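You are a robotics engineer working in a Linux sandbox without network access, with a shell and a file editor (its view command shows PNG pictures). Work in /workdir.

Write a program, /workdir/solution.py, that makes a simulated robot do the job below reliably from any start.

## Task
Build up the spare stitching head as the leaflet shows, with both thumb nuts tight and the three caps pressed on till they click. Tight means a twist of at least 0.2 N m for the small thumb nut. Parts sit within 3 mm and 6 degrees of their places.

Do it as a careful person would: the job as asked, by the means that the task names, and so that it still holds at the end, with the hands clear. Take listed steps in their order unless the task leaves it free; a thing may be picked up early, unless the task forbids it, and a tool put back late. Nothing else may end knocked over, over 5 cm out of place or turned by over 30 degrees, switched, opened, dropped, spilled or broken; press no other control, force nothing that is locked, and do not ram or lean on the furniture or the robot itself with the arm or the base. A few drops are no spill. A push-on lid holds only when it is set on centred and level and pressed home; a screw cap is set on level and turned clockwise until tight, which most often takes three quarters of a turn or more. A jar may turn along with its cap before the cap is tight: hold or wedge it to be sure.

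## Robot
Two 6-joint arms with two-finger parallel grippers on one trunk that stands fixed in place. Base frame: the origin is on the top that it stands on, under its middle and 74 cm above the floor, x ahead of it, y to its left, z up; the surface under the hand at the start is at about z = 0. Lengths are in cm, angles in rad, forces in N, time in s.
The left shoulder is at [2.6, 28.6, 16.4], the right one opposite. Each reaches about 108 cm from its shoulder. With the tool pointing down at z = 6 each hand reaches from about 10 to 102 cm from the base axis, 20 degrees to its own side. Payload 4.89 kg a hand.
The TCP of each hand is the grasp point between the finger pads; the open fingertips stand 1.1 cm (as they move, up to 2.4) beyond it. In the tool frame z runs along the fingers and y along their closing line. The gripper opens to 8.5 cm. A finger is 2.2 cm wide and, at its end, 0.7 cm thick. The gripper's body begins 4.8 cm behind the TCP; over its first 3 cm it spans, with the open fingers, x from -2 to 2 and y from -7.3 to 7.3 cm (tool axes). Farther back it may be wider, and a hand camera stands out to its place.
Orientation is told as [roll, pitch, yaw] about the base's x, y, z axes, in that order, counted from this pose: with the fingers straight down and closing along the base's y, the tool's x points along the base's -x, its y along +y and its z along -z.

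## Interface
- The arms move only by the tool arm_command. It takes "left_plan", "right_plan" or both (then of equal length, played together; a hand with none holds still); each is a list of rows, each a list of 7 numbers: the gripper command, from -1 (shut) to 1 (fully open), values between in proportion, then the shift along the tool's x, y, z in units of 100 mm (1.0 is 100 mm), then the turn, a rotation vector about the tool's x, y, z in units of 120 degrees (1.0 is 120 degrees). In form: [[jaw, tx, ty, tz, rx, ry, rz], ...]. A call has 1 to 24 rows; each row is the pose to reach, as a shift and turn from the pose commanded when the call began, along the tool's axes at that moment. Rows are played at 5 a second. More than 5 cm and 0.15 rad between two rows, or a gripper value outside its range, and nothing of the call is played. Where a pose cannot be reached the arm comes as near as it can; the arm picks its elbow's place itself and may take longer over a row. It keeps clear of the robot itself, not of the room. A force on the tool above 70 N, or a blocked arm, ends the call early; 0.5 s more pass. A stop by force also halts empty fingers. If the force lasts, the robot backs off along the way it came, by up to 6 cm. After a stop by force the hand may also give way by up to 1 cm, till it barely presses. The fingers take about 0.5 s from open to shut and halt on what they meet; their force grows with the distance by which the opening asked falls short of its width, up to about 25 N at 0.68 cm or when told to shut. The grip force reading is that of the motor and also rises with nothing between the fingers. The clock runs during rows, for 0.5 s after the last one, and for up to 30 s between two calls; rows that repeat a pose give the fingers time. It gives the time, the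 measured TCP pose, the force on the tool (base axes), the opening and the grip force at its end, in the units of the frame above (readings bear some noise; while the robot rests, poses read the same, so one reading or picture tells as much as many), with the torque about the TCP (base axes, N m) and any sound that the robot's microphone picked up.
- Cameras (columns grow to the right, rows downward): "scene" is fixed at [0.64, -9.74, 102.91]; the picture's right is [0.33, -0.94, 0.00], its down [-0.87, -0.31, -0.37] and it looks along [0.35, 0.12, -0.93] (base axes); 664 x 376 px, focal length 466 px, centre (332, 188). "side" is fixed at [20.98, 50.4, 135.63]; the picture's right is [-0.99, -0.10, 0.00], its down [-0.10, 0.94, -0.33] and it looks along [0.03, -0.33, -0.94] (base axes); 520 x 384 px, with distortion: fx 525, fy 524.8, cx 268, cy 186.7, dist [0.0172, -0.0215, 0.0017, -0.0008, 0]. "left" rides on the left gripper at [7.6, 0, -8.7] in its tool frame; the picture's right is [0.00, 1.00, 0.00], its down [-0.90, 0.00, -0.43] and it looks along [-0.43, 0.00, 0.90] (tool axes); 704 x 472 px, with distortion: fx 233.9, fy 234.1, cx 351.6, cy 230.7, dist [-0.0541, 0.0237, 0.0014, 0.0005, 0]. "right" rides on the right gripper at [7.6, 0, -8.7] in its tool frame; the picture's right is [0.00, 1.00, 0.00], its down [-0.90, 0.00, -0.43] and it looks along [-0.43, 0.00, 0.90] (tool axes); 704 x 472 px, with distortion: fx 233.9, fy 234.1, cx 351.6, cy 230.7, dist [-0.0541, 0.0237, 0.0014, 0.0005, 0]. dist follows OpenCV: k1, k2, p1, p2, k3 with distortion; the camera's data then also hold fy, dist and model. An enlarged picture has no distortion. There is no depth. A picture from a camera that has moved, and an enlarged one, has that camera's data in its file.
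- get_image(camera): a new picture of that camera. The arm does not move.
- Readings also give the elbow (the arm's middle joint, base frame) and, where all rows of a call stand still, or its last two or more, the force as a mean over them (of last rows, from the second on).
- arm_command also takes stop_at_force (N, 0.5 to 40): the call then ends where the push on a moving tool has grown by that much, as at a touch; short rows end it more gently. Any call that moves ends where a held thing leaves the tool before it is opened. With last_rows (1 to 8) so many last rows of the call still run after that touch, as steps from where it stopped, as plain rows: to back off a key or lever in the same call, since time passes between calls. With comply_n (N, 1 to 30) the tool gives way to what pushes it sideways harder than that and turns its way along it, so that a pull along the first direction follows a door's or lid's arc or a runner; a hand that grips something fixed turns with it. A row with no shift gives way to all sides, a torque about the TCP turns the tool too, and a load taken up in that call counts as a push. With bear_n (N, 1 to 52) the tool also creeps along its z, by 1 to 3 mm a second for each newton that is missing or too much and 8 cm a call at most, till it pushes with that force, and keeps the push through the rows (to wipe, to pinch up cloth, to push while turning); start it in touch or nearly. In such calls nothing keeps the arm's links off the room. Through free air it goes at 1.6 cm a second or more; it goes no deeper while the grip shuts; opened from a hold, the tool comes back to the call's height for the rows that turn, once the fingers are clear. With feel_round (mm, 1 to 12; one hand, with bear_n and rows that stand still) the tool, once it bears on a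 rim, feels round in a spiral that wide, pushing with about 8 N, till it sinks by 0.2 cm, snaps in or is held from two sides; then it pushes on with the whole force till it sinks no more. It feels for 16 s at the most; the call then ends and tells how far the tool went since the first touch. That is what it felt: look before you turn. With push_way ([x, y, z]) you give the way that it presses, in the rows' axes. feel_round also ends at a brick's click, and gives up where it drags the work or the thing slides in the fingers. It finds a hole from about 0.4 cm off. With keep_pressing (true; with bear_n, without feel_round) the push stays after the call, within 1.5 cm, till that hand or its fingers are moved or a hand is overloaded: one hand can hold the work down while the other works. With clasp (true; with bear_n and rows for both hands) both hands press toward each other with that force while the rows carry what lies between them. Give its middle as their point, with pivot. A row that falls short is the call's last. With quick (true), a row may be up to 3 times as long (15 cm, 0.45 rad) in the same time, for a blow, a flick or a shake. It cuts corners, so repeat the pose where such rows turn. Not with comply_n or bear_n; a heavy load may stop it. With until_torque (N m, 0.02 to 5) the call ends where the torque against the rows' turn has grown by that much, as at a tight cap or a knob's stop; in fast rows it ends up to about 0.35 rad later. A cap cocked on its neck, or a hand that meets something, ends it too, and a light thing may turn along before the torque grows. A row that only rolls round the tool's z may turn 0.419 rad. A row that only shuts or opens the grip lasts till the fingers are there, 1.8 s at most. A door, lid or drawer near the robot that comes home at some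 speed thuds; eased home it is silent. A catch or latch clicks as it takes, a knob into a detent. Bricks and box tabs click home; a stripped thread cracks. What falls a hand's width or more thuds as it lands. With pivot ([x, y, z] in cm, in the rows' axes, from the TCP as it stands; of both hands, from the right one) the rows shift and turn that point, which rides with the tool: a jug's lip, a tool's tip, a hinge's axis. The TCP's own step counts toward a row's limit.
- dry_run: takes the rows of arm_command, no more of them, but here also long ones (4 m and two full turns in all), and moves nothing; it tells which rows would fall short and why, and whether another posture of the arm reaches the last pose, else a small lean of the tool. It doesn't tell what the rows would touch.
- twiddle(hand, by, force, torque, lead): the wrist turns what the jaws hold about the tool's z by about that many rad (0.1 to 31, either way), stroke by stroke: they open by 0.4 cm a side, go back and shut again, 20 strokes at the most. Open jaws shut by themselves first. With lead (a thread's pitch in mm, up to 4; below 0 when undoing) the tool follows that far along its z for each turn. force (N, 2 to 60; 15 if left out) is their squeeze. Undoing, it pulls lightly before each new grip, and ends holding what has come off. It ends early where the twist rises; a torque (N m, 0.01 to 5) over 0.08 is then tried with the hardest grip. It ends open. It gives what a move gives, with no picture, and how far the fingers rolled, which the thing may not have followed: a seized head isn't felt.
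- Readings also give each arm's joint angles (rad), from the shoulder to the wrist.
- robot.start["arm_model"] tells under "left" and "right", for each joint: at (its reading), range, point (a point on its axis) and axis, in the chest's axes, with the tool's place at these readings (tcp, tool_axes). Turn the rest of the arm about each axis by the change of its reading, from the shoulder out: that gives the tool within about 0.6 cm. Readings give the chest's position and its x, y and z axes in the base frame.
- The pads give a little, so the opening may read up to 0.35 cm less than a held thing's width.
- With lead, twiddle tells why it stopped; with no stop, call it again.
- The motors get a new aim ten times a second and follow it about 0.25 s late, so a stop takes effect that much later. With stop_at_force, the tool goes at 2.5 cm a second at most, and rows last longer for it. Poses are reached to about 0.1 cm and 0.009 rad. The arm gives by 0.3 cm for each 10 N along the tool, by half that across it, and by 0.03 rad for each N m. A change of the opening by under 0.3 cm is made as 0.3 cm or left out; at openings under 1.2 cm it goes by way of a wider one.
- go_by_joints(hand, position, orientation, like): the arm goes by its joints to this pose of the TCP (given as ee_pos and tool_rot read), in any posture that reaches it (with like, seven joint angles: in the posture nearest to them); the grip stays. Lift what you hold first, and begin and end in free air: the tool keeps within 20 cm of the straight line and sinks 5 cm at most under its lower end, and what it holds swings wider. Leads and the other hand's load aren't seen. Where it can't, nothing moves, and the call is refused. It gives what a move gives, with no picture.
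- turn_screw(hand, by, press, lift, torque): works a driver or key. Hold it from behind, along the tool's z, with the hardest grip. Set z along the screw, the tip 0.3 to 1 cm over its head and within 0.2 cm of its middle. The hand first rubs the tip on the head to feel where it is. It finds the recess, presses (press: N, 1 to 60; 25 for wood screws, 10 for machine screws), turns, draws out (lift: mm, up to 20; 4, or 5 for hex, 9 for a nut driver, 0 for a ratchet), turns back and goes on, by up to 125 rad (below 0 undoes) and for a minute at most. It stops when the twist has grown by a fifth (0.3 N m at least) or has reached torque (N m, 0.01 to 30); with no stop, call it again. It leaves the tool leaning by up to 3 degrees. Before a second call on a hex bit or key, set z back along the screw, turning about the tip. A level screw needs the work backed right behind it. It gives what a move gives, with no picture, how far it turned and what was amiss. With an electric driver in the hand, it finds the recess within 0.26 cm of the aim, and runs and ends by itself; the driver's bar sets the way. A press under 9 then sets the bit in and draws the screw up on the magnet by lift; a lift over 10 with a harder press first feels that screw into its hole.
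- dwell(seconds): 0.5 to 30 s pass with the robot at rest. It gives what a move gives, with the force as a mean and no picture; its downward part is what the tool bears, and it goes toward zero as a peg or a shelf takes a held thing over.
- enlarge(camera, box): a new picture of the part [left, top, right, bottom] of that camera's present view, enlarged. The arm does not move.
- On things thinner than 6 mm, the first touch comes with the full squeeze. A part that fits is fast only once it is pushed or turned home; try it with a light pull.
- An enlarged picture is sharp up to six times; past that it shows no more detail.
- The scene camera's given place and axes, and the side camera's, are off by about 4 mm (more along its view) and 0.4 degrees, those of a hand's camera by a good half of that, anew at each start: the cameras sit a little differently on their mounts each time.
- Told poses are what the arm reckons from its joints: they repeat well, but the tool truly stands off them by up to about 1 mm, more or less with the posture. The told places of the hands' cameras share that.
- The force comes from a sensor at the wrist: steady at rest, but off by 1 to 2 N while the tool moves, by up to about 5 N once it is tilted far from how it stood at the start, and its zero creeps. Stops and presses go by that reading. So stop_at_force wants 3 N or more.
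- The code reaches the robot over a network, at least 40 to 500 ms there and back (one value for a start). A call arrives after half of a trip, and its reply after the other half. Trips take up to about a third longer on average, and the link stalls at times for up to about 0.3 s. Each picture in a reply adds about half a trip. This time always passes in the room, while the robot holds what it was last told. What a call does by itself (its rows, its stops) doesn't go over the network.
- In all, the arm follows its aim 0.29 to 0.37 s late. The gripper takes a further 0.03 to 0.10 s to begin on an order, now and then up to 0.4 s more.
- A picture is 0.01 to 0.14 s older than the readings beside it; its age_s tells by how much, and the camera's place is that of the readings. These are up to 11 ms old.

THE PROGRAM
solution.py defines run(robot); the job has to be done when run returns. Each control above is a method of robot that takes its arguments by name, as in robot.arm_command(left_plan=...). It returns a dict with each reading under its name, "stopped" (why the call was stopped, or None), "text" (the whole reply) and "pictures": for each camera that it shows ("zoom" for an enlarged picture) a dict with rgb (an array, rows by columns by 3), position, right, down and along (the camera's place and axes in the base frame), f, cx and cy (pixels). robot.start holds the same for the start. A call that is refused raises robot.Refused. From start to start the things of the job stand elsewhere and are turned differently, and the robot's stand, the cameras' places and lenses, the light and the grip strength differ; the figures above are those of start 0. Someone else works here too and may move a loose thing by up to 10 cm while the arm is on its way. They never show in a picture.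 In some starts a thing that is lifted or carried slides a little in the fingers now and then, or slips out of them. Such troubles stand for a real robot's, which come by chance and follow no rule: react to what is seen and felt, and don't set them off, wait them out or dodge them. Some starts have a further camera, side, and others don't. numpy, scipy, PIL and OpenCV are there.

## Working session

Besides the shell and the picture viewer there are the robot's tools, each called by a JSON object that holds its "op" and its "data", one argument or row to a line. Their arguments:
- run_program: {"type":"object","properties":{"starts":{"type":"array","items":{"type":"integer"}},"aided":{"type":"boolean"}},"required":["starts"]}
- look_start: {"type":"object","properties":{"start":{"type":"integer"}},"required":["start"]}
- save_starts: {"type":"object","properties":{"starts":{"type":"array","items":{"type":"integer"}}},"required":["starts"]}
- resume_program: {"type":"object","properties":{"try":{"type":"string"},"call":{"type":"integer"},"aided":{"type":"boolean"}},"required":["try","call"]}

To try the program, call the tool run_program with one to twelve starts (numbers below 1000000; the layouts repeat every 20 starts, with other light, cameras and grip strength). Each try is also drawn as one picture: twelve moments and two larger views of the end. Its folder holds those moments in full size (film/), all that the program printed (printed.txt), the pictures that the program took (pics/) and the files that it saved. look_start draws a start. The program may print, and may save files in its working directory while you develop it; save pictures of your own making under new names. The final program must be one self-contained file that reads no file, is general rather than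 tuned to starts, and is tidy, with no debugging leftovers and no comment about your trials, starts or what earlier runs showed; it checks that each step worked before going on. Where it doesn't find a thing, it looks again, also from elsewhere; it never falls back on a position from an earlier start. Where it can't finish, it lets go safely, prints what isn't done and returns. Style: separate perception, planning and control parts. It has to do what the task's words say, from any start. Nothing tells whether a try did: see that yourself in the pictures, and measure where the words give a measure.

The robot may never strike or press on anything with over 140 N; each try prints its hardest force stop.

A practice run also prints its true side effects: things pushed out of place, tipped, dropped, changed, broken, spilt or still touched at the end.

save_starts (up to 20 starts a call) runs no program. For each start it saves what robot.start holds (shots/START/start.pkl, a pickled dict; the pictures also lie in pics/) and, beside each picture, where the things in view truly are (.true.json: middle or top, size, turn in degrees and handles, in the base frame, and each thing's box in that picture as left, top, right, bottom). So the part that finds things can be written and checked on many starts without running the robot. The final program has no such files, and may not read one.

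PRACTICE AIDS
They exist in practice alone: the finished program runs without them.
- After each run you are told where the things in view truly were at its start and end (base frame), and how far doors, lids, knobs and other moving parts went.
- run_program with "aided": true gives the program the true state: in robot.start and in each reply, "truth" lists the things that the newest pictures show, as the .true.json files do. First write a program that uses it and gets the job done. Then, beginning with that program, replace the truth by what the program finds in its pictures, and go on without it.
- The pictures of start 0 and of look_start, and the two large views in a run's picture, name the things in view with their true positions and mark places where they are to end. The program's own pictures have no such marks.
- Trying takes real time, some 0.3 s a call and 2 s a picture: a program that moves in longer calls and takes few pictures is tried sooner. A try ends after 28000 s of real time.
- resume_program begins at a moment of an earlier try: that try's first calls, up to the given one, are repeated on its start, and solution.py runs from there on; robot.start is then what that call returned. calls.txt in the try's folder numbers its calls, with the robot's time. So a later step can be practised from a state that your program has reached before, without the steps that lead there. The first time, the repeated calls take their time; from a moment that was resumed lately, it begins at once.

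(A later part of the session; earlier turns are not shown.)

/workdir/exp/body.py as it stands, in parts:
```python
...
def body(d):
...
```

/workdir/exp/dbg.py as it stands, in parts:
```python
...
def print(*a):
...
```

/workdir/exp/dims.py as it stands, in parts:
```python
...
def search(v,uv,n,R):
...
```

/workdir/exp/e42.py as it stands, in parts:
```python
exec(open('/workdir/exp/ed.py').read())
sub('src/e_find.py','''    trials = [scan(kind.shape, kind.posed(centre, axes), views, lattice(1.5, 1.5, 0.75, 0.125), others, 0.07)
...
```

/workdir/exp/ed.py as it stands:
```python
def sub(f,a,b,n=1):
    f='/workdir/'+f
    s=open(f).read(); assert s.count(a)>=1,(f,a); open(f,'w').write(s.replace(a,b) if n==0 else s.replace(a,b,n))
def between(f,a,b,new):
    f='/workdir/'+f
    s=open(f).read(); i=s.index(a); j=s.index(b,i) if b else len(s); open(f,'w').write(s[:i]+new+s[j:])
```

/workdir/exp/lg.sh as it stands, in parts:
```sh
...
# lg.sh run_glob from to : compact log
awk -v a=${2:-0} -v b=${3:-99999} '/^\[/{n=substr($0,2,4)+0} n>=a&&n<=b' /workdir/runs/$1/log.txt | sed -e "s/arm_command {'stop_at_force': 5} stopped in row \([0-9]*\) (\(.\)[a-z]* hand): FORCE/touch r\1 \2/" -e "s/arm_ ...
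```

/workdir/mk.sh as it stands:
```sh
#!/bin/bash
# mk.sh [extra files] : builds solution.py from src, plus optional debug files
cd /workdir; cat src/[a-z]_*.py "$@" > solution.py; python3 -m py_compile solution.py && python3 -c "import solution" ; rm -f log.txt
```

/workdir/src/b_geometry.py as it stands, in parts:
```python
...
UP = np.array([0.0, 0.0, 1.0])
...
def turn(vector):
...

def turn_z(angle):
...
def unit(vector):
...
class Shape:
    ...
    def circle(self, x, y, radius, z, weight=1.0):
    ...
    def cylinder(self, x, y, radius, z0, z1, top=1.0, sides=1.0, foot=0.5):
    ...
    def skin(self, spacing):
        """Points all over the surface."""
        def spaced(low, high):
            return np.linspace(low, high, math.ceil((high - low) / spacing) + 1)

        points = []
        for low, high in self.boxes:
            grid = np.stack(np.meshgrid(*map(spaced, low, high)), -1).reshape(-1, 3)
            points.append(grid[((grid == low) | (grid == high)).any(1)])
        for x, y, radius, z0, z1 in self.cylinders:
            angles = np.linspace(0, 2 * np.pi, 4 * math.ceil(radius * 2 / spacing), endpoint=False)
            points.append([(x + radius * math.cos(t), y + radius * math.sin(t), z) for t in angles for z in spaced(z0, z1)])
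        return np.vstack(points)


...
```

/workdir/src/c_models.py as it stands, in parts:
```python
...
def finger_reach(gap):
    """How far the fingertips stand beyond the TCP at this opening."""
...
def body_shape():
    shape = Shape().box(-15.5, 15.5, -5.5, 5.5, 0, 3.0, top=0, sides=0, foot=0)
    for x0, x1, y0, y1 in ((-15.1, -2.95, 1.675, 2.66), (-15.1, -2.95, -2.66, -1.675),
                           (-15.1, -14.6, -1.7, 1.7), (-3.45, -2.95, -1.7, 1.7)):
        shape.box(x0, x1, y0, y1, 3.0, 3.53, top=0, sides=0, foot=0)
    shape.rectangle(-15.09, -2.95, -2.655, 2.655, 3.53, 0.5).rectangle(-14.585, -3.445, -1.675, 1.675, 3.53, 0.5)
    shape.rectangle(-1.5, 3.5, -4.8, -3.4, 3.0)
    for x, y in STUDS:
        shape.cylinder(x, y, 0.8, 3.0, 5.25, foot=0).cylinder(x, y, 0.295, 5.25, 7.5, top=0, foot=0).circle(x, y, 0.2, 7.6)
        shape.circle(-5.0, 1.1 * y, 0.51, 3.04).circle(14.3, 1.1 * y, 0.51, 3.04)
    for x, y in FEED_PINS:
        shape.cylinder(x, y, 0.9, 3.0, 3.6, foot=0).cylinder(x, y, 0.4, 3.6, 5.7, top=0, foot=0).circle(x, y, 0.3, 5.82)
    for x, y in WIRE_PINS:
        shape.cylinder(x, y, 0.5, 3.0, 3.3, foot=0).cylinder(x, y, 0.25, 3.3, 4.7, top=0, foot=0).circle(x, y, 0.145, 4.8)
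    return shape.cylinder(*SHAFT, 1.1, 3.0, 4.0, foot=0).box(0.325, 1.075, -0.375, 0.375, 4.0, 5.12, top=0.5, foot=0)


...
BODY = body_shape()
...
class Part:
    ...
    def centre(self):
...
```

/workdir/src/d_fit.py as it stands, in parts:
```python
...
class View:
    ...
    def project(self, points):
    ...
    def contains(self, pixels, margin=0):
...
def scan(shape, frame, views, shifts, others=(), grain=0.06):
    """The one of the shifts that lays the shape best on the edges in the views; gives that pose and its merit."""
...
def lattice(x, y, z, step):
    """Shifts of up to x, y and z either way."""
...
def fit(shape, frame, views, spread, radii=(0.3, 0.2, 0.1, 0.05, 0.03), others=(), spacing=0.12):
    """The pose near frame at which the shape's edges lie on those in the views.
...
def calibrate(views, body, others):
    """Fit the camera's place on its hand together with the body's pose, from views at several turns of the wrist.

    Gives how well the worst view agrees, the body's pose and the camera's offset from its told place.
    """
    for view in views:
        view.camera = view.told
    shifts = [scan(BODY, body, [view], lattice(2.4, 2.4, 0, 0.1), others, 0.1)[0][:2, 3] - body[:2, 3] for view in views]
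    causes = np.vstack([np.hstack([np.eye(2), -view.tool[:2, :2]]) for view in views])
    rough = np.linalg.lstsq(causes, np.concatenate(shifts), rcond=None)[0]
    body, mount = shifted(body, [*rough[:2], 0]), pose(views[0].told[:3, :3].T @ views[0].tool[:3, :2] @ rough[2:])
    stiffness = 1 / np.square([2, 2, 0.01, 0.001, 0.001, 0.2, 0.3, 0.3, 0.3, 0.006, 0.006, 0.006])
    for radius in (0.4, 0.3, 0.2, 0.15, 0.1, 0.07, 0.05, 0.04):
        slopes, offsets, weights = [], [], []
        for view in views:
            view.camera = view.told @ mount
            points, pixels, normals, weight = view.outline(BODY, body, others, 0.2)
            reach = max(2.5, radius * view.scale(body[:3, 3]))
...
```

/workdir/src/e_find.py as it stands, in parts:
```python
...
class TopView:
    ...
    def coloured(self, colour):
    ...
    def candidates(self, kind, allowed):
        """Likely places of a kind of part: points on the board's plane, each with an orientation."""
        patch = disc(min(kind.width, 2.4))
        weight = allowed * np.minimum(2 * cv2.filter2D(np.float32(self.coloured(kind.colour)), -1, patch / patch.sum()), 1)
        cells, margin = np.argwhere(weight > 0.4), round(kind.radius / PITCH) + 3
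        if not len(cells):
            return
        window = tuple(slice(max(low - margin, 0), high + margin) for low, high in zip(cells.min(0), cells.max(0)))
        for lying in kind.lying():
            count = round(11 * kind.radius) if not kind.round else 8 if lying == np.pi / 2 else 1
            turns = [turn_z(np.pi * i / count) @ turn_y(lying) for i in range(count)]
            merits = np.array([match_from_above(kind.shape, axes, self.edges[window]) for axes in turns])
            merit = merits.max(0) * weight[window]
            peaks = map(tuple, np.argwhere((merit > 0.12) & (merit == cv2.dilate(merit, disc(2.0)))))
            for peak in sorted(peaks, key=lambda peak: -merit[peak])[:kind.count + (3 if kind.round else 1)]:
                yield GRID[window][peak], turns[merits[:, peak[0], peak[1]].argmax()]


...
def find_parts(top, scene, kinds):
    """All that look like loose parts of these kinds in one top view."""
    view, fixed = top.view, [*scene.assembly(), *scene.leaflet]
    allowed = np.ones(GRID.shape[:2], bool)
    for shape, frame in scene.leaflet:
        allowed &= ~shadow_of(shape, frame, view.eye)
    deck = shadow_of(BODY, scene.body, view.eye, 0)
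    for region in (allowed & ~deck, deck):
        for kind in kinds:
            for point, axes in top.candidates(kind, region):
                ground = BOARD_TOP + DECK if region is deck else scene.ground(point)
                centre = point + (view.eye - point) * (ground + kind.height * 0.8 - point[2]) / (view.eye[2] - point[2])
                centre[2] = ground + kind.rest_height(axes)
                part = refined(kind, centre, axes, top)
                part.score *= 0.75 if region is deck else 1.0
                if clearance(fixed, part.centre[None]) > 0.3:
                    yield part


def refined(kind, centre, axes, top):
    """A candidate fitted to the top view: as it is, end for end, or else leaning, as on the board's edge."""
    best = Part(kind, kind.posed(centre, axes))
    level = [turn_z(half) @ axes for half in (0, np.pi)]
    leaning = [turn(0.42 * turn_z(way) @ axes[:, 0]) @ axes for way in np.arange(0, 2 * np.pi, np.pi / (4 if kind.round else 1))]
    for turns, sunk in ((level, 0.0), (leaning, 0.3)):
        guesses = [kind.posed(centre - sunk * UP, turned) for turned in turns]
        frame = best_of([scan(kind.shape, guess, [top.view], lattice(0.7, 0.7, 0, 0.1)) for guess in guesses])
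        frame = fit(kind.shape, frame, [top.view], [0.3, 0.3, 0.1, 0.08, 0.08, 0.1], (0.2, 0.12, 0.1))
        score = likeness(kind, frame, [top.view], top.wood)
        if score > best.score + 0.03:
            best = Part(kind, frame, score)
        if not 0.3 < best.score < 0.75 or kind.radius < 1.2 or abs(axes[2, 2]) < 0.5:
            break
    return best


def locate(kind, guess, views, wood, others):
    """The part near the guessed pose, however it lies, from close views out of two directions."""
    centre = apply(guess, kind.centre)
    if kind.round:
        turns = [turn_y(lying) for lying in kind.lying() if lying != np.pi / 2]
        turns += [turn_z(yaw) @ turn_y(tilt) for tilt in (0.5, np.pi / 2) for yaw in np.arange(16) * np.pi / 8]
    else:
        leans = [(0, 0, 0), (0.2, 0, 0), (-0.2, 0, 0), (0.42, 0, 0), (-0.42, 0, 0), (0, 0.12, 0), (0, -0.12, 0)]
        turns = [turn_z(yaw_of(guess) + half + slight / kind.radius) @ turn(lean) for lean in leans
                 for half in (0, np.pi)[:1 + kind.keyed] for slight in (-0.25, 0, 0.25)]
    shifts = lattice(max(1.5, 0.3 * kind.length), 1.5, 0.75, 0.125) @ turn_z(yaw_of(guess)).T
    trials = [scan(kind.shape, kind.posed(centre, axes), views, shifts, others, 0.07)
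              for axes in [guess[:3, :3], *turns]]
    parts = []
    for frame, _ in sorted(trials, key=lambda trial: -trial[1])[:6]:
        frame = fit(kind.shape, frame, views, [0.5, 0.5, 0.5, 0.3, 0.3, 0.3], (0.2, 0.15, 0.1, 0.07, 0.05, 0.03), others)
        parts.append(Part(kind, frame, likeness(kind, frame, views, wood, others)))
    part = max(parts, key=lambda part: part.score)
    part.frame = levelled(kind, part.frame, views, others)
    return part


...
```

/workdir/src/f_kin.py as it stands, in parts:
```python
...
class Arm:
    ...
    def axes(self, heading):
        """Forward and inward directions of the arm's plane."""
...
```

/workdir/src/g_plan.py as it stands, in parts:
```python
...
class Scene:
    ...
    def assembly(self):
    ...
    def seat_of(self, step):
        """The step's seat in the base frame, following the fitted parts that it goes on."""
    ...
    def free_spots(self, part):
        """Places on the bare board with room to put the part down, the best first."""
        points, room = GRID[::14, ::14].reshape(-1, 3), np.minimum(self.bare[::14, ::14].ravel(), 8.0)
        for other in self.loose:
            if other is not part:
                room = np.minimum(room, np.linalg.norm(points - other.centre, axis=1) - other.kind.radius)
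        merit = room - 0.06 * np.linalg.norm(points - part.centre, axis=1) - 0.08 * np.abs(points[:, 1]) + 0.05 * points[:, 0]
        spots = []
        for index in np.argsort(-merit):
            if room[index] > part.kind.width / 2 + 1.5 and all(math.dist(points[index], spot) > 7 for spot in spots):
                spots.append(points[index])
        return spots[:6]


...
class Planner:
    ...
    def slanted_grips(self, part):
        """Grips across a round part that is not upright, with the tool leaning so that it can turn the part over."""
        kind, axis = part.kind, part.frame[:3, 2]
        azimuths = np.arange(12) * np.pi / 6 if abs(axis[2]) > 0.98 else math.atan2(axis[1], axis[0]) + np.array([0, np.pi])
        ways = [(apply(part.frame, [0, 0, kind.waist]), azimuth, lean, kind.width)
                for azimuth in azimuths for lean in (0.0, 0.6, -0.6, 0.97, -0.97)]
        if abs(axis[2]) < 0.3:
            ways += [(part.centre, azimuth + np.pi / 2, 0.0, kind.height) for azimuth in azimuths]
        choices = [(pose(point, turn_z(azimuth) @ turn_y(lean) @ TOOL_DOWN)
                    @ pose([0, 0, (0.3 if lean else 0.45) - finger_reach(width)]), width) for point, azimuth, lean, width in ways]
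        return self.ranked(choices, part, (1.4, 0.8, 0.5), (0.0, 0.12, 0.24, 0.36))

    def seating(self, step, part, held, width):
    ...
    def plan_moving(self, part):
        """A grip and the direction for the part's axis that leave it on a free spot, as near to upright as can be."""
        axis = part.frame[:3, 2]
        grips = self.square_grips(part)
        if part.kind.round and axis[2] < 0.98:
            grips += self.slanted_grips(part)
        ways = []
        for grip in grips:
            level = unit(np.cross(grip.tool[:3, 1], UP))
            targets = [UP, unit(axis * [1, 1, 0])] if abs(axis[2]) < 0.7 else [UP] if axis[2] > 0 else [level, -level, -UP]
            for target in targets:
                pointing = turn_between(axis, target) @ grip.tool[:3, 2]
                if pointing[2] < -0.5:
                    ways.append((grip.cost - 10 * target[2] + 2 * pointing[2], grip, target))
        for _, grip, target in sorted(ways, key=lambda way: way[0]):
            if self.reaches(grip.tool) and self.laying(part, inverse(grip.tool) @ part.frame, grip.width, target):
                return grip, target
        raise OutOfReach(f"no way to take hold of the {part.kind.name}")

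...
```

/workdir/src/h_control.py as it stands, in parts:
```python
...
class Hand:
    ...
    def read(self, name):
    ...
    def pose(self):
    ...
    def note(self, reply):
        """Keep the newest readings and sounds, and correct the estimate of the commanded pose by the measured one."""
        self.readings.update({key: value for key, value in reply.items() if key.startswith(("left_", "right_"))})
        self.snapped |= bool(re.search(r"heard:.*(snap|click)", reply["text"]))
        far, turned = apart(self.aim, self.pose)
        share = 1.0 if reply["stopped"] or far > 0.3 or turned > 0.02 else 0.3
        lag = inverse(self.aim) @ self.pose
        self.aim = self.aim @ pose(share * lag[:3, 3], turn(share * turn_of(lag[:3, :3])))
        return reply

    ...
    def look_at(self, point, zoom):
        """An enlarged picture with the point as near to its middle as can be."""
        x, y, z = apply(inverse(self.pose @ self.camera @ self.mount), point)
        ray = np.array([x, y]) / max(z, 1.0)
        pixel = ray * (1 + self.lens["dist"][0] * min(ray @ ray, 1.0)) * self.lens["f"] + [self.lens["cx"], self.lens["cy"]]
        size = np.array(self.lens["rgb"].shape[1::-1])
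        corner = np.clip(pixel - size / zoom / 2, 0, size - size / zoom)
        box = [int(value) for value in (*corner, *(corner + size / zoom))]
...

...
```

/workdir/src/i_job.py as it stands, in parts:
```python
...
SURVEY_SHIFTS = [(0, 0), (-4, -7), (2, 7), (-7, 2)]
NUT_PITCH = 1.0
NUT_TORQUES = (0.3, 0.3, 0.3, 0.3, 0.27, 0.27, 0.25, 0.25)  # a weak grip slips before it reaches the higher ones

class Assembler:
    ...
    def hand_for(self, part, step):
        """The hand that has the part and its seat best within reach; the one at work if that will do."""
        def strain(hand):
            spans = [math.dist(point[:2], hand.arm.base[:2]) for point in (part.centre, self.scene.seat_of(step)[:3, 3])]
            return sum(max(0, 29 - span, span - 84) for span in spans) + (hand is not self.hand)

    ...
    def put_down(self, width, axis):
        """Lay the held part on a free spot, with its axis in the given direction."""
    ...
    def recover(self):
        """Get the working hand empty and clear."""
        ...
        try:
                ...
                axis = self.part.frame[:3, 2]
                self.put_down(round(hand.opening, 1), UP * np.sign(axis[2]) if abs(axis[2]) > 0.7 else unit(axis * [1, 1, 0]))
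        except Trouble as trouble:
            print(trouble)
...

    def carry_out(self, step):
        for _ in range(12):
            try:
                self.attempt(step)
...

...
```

{"op": "resume_program", "data": {
  "try": "018_start213",
  "call": 476,
  "aided": true
}}

```text
start 213: the program ran to its end; ended at 757 s after 18 calls; force stops 0; side effects: roller cap is still touched; picture: runs/020_start213/film.png
truly, at the start (base frame, cm): stitching head body middle [32.1, 13.0, 5.0], turned -90.0 degrees; black bender bar middle [50.1, 43.6, 1.9], turned 87.0 degrees; blue driver bar middle [40.6, 40.0, 2.7], turned -90.0 degrees; yellow crank arm middle [49.1, 18.7, 2.6], turned 65.0 degrees; bronze drive link middle [27.1, 40.0, 2.3], turned -90.0 degrees; steel feed roller middle [46.0, -1.0, 1.9], turned -65.0 degrees; steel feed roller middle [51.4, -14.9, 1.9], turned 30.0 degrees; white wire roller middle [39.6, -8.0, 1.8], turned -90.0 degrees; white wire roller middle [48.9, -23.4, 1.8], turned -119.0 degrees; white wire roller middle [36.7, -10.0, 1.8], turned -5.0 degrees; green face plate middle [33.6, 40.0, 2.3], turned -90.0 degrees; wire swivel middle [43.8, 24.9, 2.4], turned -160.0 degrees; red crank cap middle [43.5, 14.6, 1.8], turned 116.0 degrees; black roller cap middle [19.2, -8.7, 0.6], turned 1.0 degrees; small thumb nut middle [33.0, -13.6, 1.9], turned -90.0 degrees; black roller cap middle [17.9, 5.4, 0.6], turned -6.0 degrees
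truly, at the end (base frame, cm): stitching head body middle [32.1, 13.0, 5.0], turned -90.0 degrees; black bender bar middle [32.1, 22.0, 4.9], turned 90.0 degrees; blue driver bar middle [32.1, 21.9, 6.1], turned -91.0 degrees; yellow crank arm middle [32.9, 12.4, 6.6], turned -90.0 degrees; bronze drive link middle [33.0, 15.1, 6.8], turned -72.0 degrees; steel feed roller middle [33.8, 7.1, 5.5], turned -51.0 degrees; steel feed roller middle [30.4, 7.1, 5.5], turned 23.0 degrees; white wire roller middle [31.2, 0.8, 5.1], turned -30.0 degrees; white wire roller middle [33.0, -1.2, 5.1], turned -13.0 degrees; white wire roller middle [33.0, 2.8, 5.1], turned 10.0 degrees; green face plate middle [33.6, 40.0, 2.3], turned -90.0 degrees; wire swivel middle [43.8, 24.9, 2.4], turned -160.0 degrees; red crank cap middle [43.5, 14.6, 1.8], turned 116.0 degrees; black roller cap middle [19.2, -8.7, 0.6], turned 1.0 degrees; small thumb nut middle [33.0, -13.6, 1.9], turned -90.0 degrees; black roller cap middle [33.9, 7.0, 7.9], turned -57.0 degrees
start [{'name': 'black roller cap', 'centre': [33.9, 7.0, 7.0], 'size': [1.7, 1.7, 1.2], 'yaw': -57.0, 'tilt': 0, 'foot_top_z': [6.4, 7.6]}]
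{} [33.8, 7.0, 11.15] 0.0 [-0.2, 1.1, 1.0] []
{} [33.8, 7.0, 11.14] 3.01 [-0.1, 0.9, 1.0] []
{'stop_at_force': 5} [33.84, 7.01, 9.07] 3.01 [-0.1, 0.7, 1.2] []
{} [33.85, 7.0, 9.08] 1.68 [0.3, 0.1, 1.5] []
{} [33.84, 7.0, 9.08] 1.68 [0.4, 0.1, 1.5] []
{} [33.85, 7.0, 9.08] 1.68 [0.2, 0.9, -2.0] []
{} [33.84, 7.01, 9.08] 1.68 [2.4, -1.0, -4.3] []
{} [33.84, 7.01, 9.08] 1.68 [2.4, -0.8, -4.3] []
{} [33.84, 7.0, 9.08] 1.68 [0.4, 0.8, -8.3] []
{} [33.84, 7.0, 9.08] 1.68 [0.3, 1.2, -11.4] []
{} [33.84, 7.0, 9.08] 1.68 [0.4, 1.5, -15.0] []
{} [33.84, 7.0, 9.09] 1.68 [0.4, 1.6, -18.2] []
{} [33.84, 7.0, 9.09] 1.68 [0.3, 1.4, -18.3] []
{} [33.84, 7.0, 9.09] 1.68 [0.7, 1.7, -21.3] []
{} [33.85, 7.02, 9.91] 1.68 [-0.3, 1.0, 1.1] ['heard: pop']
{} [33.82, 7.02, 9.98] 1.68 [-0.6, 0.3, 0.8] []
end [{'name': 'black roller cap', 'centre': [33.9, 7.0, 7.9], 'size': [1.7, 1.7, 1.2], 'yaw': -57.0, 'tilt': 0, 'foot_top_z': [7.3, 8.5]}]
```

```bash
cd /workdir; cat > exp/e43.py <<'EOF'
exec(open('/workdir/exp/ed.py').read())
sub('src/h_control.py','''        self.snapped |= bool(re.search(r"heard:.*(snap|click)", reply["text"]))
''','''        for sound in re.findall("snap|click|pop", " ".join(re.findall("heard:.*", reply["text"]))):
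            self.snapped = sound != "pop"
''')
EOF
python3 exp/e43.py; ./mk.sh; awk 'length>120{print FILENAME":"FNR": "length}' src/*.py; python3 - <<'EOF'
import ast,re
src=open('/workdir/solution.py').read()
t=ast.parse(src)
names=set()
for n in ast.walk(t):
    if isinstance(n,(ast.FunctionDef,ast.ClassDef)): names.add(n.name)
    if isinstance(n,ast.Name) and isinstance(n.ctx,ast.Store): names.add(n.id)
    if isinstance(n,ast.Attribute) and isinstance(n.ctx,ast.Store): names.add(n.attr)
    if isinstance(n,ast.arg): names.add(n.arg)
    if isinstance(n,ast.alias): names.add(n.asname or n.name)
print([n for n in names if len(re.findall(r'\b'+n+r'\b',src))<2])
EOF
python3 -m pyflakes solution.py 2>&1 | head -3; python3 --version
```

```text
src/b_geometry.py:195: 124
src/c_models.py:55: 123
src/c_models.py:60: 122
src/d_fit.py:206: 121
src/e_find.py:69: 123
src/e_find.py:198: 129
src/e_find.py:226: 121
src/g_plan.py:94: 126
src/g_plan.py:165: 124
src/g_plan.py:171: 130
src/g_plan.py:219: 123
src/h_control.py:146: 124
src/i_job.py:49: 121
src/i_job.py:288: 126
['run', '__post_init__']
python3.13: No module named pyflakes
Python 3.13.15
```

```bash
cd /workdir; python3 - <<'EOF'
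import glob,re,collections,numpy as np
np.set_printoptions(precision=2,suppress=True)
D=collections.defaultdict(list)
for f in glob.glob('runs/01[678]_*/log.txt'):
    L=open(f).read().splitlines()
    for i,l in enumerate(L):
        m=re.search(r'inspect (.*) \[(.*)\] ([\d.]+) ([\d.]+)',l)
        if m and 'fitted' in L[i+1] and '016' not in f: D[m[1]].append([*map(float,m[2].split()),float(m[3])])
for k,v in D.items():
    v=np.array(v);print(k,len(v),'min',v.min(0),'max',v.max(0))
EOF
grep -h twiddle runs/018_start20[245]/log.txt runs/018_start214/log.txt| sed -e "s/{'hand': '[a-z]*', 'by'/{/" | cut -c1-230 | head -30
```

```text
bender bar 16 min [-0.06 -0.09 -0.08  1.7 ] max [0.07 0.02 0.07 4.1 ]
crank arm 16 min [-0.08 -0.05 -0.07  0.1 ] max [0.06 0.05 0.06 1.3 ]
driver bar 16 min [-0.12 -0.14 -0.18  0.3 ] max [0.22 0.19 0.01 3.9 ]
drive link 16 min [-0.08 -0.03 -0.1   0.1 ] max [0.08 0.11 0.01 2.2 ]
wire roller 46 min [-0.06 -0.06 -0.05  0.  ] max [0.07 0.07 0.07 0.5 ]
feed roller 29 min [-0.06 -0.08 -0.05  0.  ] max [0.08 0.08 0.07 1.1 ]
roller cap 27 min [-0.04 -0.03 -0.03  0.1 ] max [0.03 0.05 0.19 0.8 ]
crank cap 13 min [-0.07 -0.11  0.01  0.5 ] max [0.1  0.09 0.12 1.5 ]
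face plate 13 min [-0.13 -0.04 -0.05  0.5 ] max [0.05 0.06 0.05 1.1 ]
thumb nut 26 min [-0.05 -0.05 -0.04  0.1 ] max [0.04 0.02 0.1  0.9 ]
wire swivel 13 min [-0.09 -0.07 -0.02  0.1 ] max [0.07 0.07 0.09 1.5 ]
[ 600]    twiddle {: 16, 'force': 15, 'torque': 0.3, 'lead': 1.0} fingers rolled: 16.005 | strokes: 7
[ 601]    twiddle {: 16, 'force': 15, 'torque': 0.3, 'lead': 1.0} fingers rolled: 16.005 | strokes: 7
[ 602]    twiddle {: 16, 'force': 15, 'torque': 0.3, 'lead': 1.0} fingers rolled: 5.62 | strokes: 5 | stopped: the twist at the wrist rose to the torque asked for
[ 636]    twiddle {: 16, 'force': 15, 'torque': 0.3, 'lead': 1.0} fingers rolled: 16.005 | strokes: 7
[ 637]    twiddle {: 16, 'force': 15, 'torque': 0.3, 'lead': 1.0} fingers rolled: 16.005 | strokes: 7
[ 638]    twiddle {: 16, 'force': 15, 'torque': 0.3, 'lead': 1.0} fingers rolled: 9.791 | strokes: 8 | stopped: the twist at the wrist rose to the torque asked for
[ 646]    twiddle {: 16, 'force': 15, 'torque': 0.3, 'lead': 1.0} fingers rolled: 16.005 | strokes: 7
[ 647]    twiddle {: 16, 'force': 15, 'torque': 0.3, 'lead': 1.0} fingers rolled: 16.005 | strokes: 7
[ 648]    twiddle {: 16, 'force': 15, 'torque': 0.3, 'lead': 1.0} fingers rolled: 5.637 | strokes: 5 | stopped: the twist at the wrist rose to the torque asked for
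[ 682]    twiddle {: 16, 'force': 15, 'torque': 0.3, 'lead': 1.0} fingers rolled: 16.005 | strokes: 7
[ 683]    twiddle {: 16, 'force': 15, 'torque': 0.3, 'lead': 1.0} fingers rolled: 16.005 | strokes: 7
[ 684]    twiddle {: 16, 'force': 15, 'torque': 0.3, 'lead': 1.0} fingers rolled: 5.637 | strokes: 5 | stopped: the twist at the wrist rose to the torque asked for
[ 569]    twiddle {: 16, 'force': 15, 'torque': 0.3, 'lead': 1.0} fingers rolled: 16.005 | strokes: 7
[ 570]    twiddle {: 16, 'force': 15, 'torque': 0.3, 'lead': 1.0} fingers rolled: 16.005 | strokes: 7
[ 571]    twiddle {: 16, 'force': 15, 'torque': 0.3, 'lead': 1.0} fingers rolled: 5.48 | strokes: 5 | stopped: the twist at the wrist rose to the torque asked for
[ 605]    twiddle {: 16, 'force': 15, 'torque': 0.3, 'lead': 1.0} fingers rolled: 16.005 | strokes: 7
[ 606]    twiddle {: 16, 'force': 15, 'torque': 0.3, 'lead': 1.0} fingers rolled: 16.005 | strokes: 7
[ 607]    twiddle {: 16, 'force': 15, 'torque': 0.3, 'lead': 1.0} fingers rolled: 5.655 | strokes: 5 | stopped: the twist at the wrist rose to the torque asked for
[ 585]    twiddle {: 16, 'force': 15, 'torque': 0.3, 'lead': 1.0} fingers rolled: 16.005 | strokes: 7
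[ 586]    twiddle {: 16, 'force': 15, 'torque': 0.3, 'lead': 1.0} fingers rolled: 16.005 | strokes: 7
[ 587]    twiddle {: 16, 'force': 15, 'torque': 0.3, 'lead': 1.0} fingers rolled: 5.864 | strokes: 5 | stopped: the twist at the wrist rose to the torque asked for
[ 621]    twiddle {: 16, 'force': 15, 'torque': 0.3, 'lead': 1.0} fingers rolled: 16.005 | strokes: 7
[ 622]    twiddle {: 16, 'force': 15, 'torque': 0.3, 'lead': 1.0} fingers rolled: 16.005 | strokes: 7
[ 623]    twiddle {: 16, 'force': 15, 'torque': 0.3, 'lead': 1.0} fingers rolled: 5.498 | strokes: 5 | stopped: the twist at the wrist rose to the torque asked for
```

```bash
cd /workdir; cat > exp/e44.py <<'EOF'
exec(open('/workdir/exp/ed.py').read())
sub('src/b_geometry.py','''            points.append([(x + radius * math.cos(t), y + radius * math.sin(t), z) for t in angles for z in spaced(z0, z1)])
''','''            points.append([(x + radius * math.cos(angle), y + radius * math.sin(angle), z)
                           for angle in angles for z in spaced(z0, z1)])
''')
f='src/c_models.py'
sub(f,'''        shape.cylinder(x, y, 0.8, 3.0, 5.25, foot=0).cylinder(x, y, 0.295, 5.25, 7.5, top=0, foot=0).circle(x, y, 0.2, 7.6)
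        shape.circle(-5.0, 1.1 * y, 0.51, 3.04).circle(14.3, 1.1 * y, 0.51, 3.04)
''','''        shape.cylinder(x, y, 0.8, 3.0, 5.25, foot=0).cylinder(x, y, 0.295, 5.25, 7.5, top=0, foot=0)
        shape.circle(x, y, 0.2, 7.6).circle(-5.0, 1.1 * y, 0.51, 3.04).circle(14.3, 1.1 * y, 0.51, 3.04)
''')
sub(f,'''        shape.cylinder(x, y, 0.5, 3.0, 3.3, foot=0).cylinder(x, y, 0.25, 3.3, 4.7, top=0, foot=0).circle(x, y, 0.145, 4.8)
''','''        shape.cylinder(x, y, 0.5, 3.0, 3.3, foot=0).cylinder(x, y, 0.25, 3.3, 4.7, top=0, foot=0)
        shape.circle(x, y, 0.145, 4.8)
''')
sub('src/d_fit.py','''    shifts = [scan(BODY, body, [view], lattice(2.4, 2.4, 0, 0.1), others, 0.1)[0][:2, 3] - body[:2, 3] for view in views]
''','''    shifts = [scan(BODY, body, [view], lattice(2.4, 2.4, 0, 0.1), others, 0.1)[0][:2, 3] - body[:2, 3]
              for view in views]
''')
f='src/e_find.py'
sub(f,'''        weight = allowed * np.minimum(2 * cv2.filter2D(np.float32(self.coloured(kind.colour)), -1, patch / patch.sum()), 1)
''','''        share = cv2.filter2D(np.float32(self.coloured(kind.colour)), -1, patch / patch.sum())
        weight = allowed * np.minimum(2 * share, 1)
''')
sub(f,'''    leaning = [turn(0.42 * turn_z(way) @ axes[:, 0]) @ axes for way in np.arange(0, 2 * np.pi, np.pi / (4 if kind.round else 1))]
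''','''    ways = np.arange(8) * np.pi / 4 if kind.round else (0, np.pi)
    leaning = [turn(0.42 * turn_z(way) @ axes[:, 0]) @ axes for way in ways]
''')
sub(f,'''        frame = fit(kind.shape, frame, views, [0.5, 0.5, 0.5, 0.3, 0.3, 0.3], (0.2, 0.15, 0.1, 0.07, 0.05, 0.03), others)
''','''        frame = fit(kind.shape, frame, views, [0.5] * 3 + [0.3] * 3, (0.2, 0.15, 0.1, 0.07, 0.05, 0.03), others)
''')
sub(f,'''    """All that look like loose parts of these kinds in one top view."""
    view, fixed = top.view, [*scene.assembly(), *scene.leaflet]
''','''    """All that look like loose parts of these kinds in one top view, where they were last seen or anywhere else."""
    view, fixed = top.view, [*scene.assembly(), *scene.leaflet]
    for part in scene.loose:
        if part.kind in kinds and view.contains(view.project(part.centre), 10):
            yield refined(part.kind, part.centre, part.frame[:3, :3], top)
''')
f='src/g_plan.py'
sub(f,'''        merit = room - 0.06 * np.linalg.norm(points - part.centre, axis=1) - 0.08 * np.abs(points[:, 1]) + 0.05 * points[:, 0]
''','''        handiness = 0.05 * points[:, 0] - 0.08 * np.abs(points[:, 1])
        merit = room + handiness - 0.06 * np.linalg.norm(points - part.centre, axis=1)
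''')
sub(f,'''        azimuths = np.arange(12) * np.pi / 6 if abs(axis[2]) > 0.98 else math.atan2(axis[1], axis[0]) + np.array([0, np.pi])
''','''        azimuths = math.atan2(axis[1], axis[0]) + np.arange(0, 12, 1 if abs(axis[2]) > 0.98 else 6) * np.pi / 6
''')
sub(f,'''                    @ pose([0, 0, (0.3 if lean else 0.45) - finger_reach(width)]), width) for point, azimuth, lean, width in ways]
''','''                    @ pose([0, 0, (0.3 if lean else 0.45) - finger_reach(width)]), width)
                   for point, azimuth, lean, width in ways]
''')
sub(f,'''            targets = [UP, unit(axis * [1, 1, 0])] if abs(axis[2]) < 0.7 else [UP] if axis[2] > 0 else [level, -level, -UP]
''','''            if abs(axis[2]) < 0.7:
                targets = [UP, unit(axis * [1, 1, 0])]
            else:
                targets = [UP] if axis[2] > 0 else [level, -level, -UP]
''')
sub('src/h_control.py','''        pixel = ray * (1 + self.lens["dist"][0] * min(ray @ ray, 1.0)) * self.lens["f"] + [self.lens["cx"], self.lens["cy"]]
''','''        ray *= 1 + self.lens["dist"][0] * min(ray @ ray, 1.0)
        pixel = ray * self.lens["f"] + [self.lens["cx"], self.lens["cy"]]
''')
f='src/i_job.py'
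sub(f,'''        def strain(hand):
            spans = [math.dist(point[:2], hand.arm.base[:2]) for point in (part.centre, self.scene.seat_of(step)[:3, 3])]
''','''        places = part.centre[:2], self.scene.seat_of(step)[:2, 3]

        def strain(hand):
            spans = [math.dist(place, hand.arm.base[:2]) for place in places]
''')
sub(f,'''                self.put_down(round(hand.opening, 1), UP * np.sign(axis[2]) if abs(axis[2]) > 0.7 else unit(axis * [1, 1, 0]))
''','''                resting = UP * np.sign(axis[2]) if abs(axis[2]) > 0.7 else unit(axis * [1, 1, 0])
                self.put_down(round(hand.opening, 1), resting)
''')
sub(f,'for _ in range(12):\n            try','for _ in range(ATTEMPTS):\n            try')
sub(f,'NUT_PITCH = 1.0\n','ATTEMPTS = 16  # for each step; turning a part over takes up to three of them\nNUT_PITCH = 1.0\n')
EOF
python3 exp/e44.py; ./mk.sh exp/dbg.py; awk 'length>120{print FILENAME":"FNR": "length}' src/*.py
```

```text
(no output)
```

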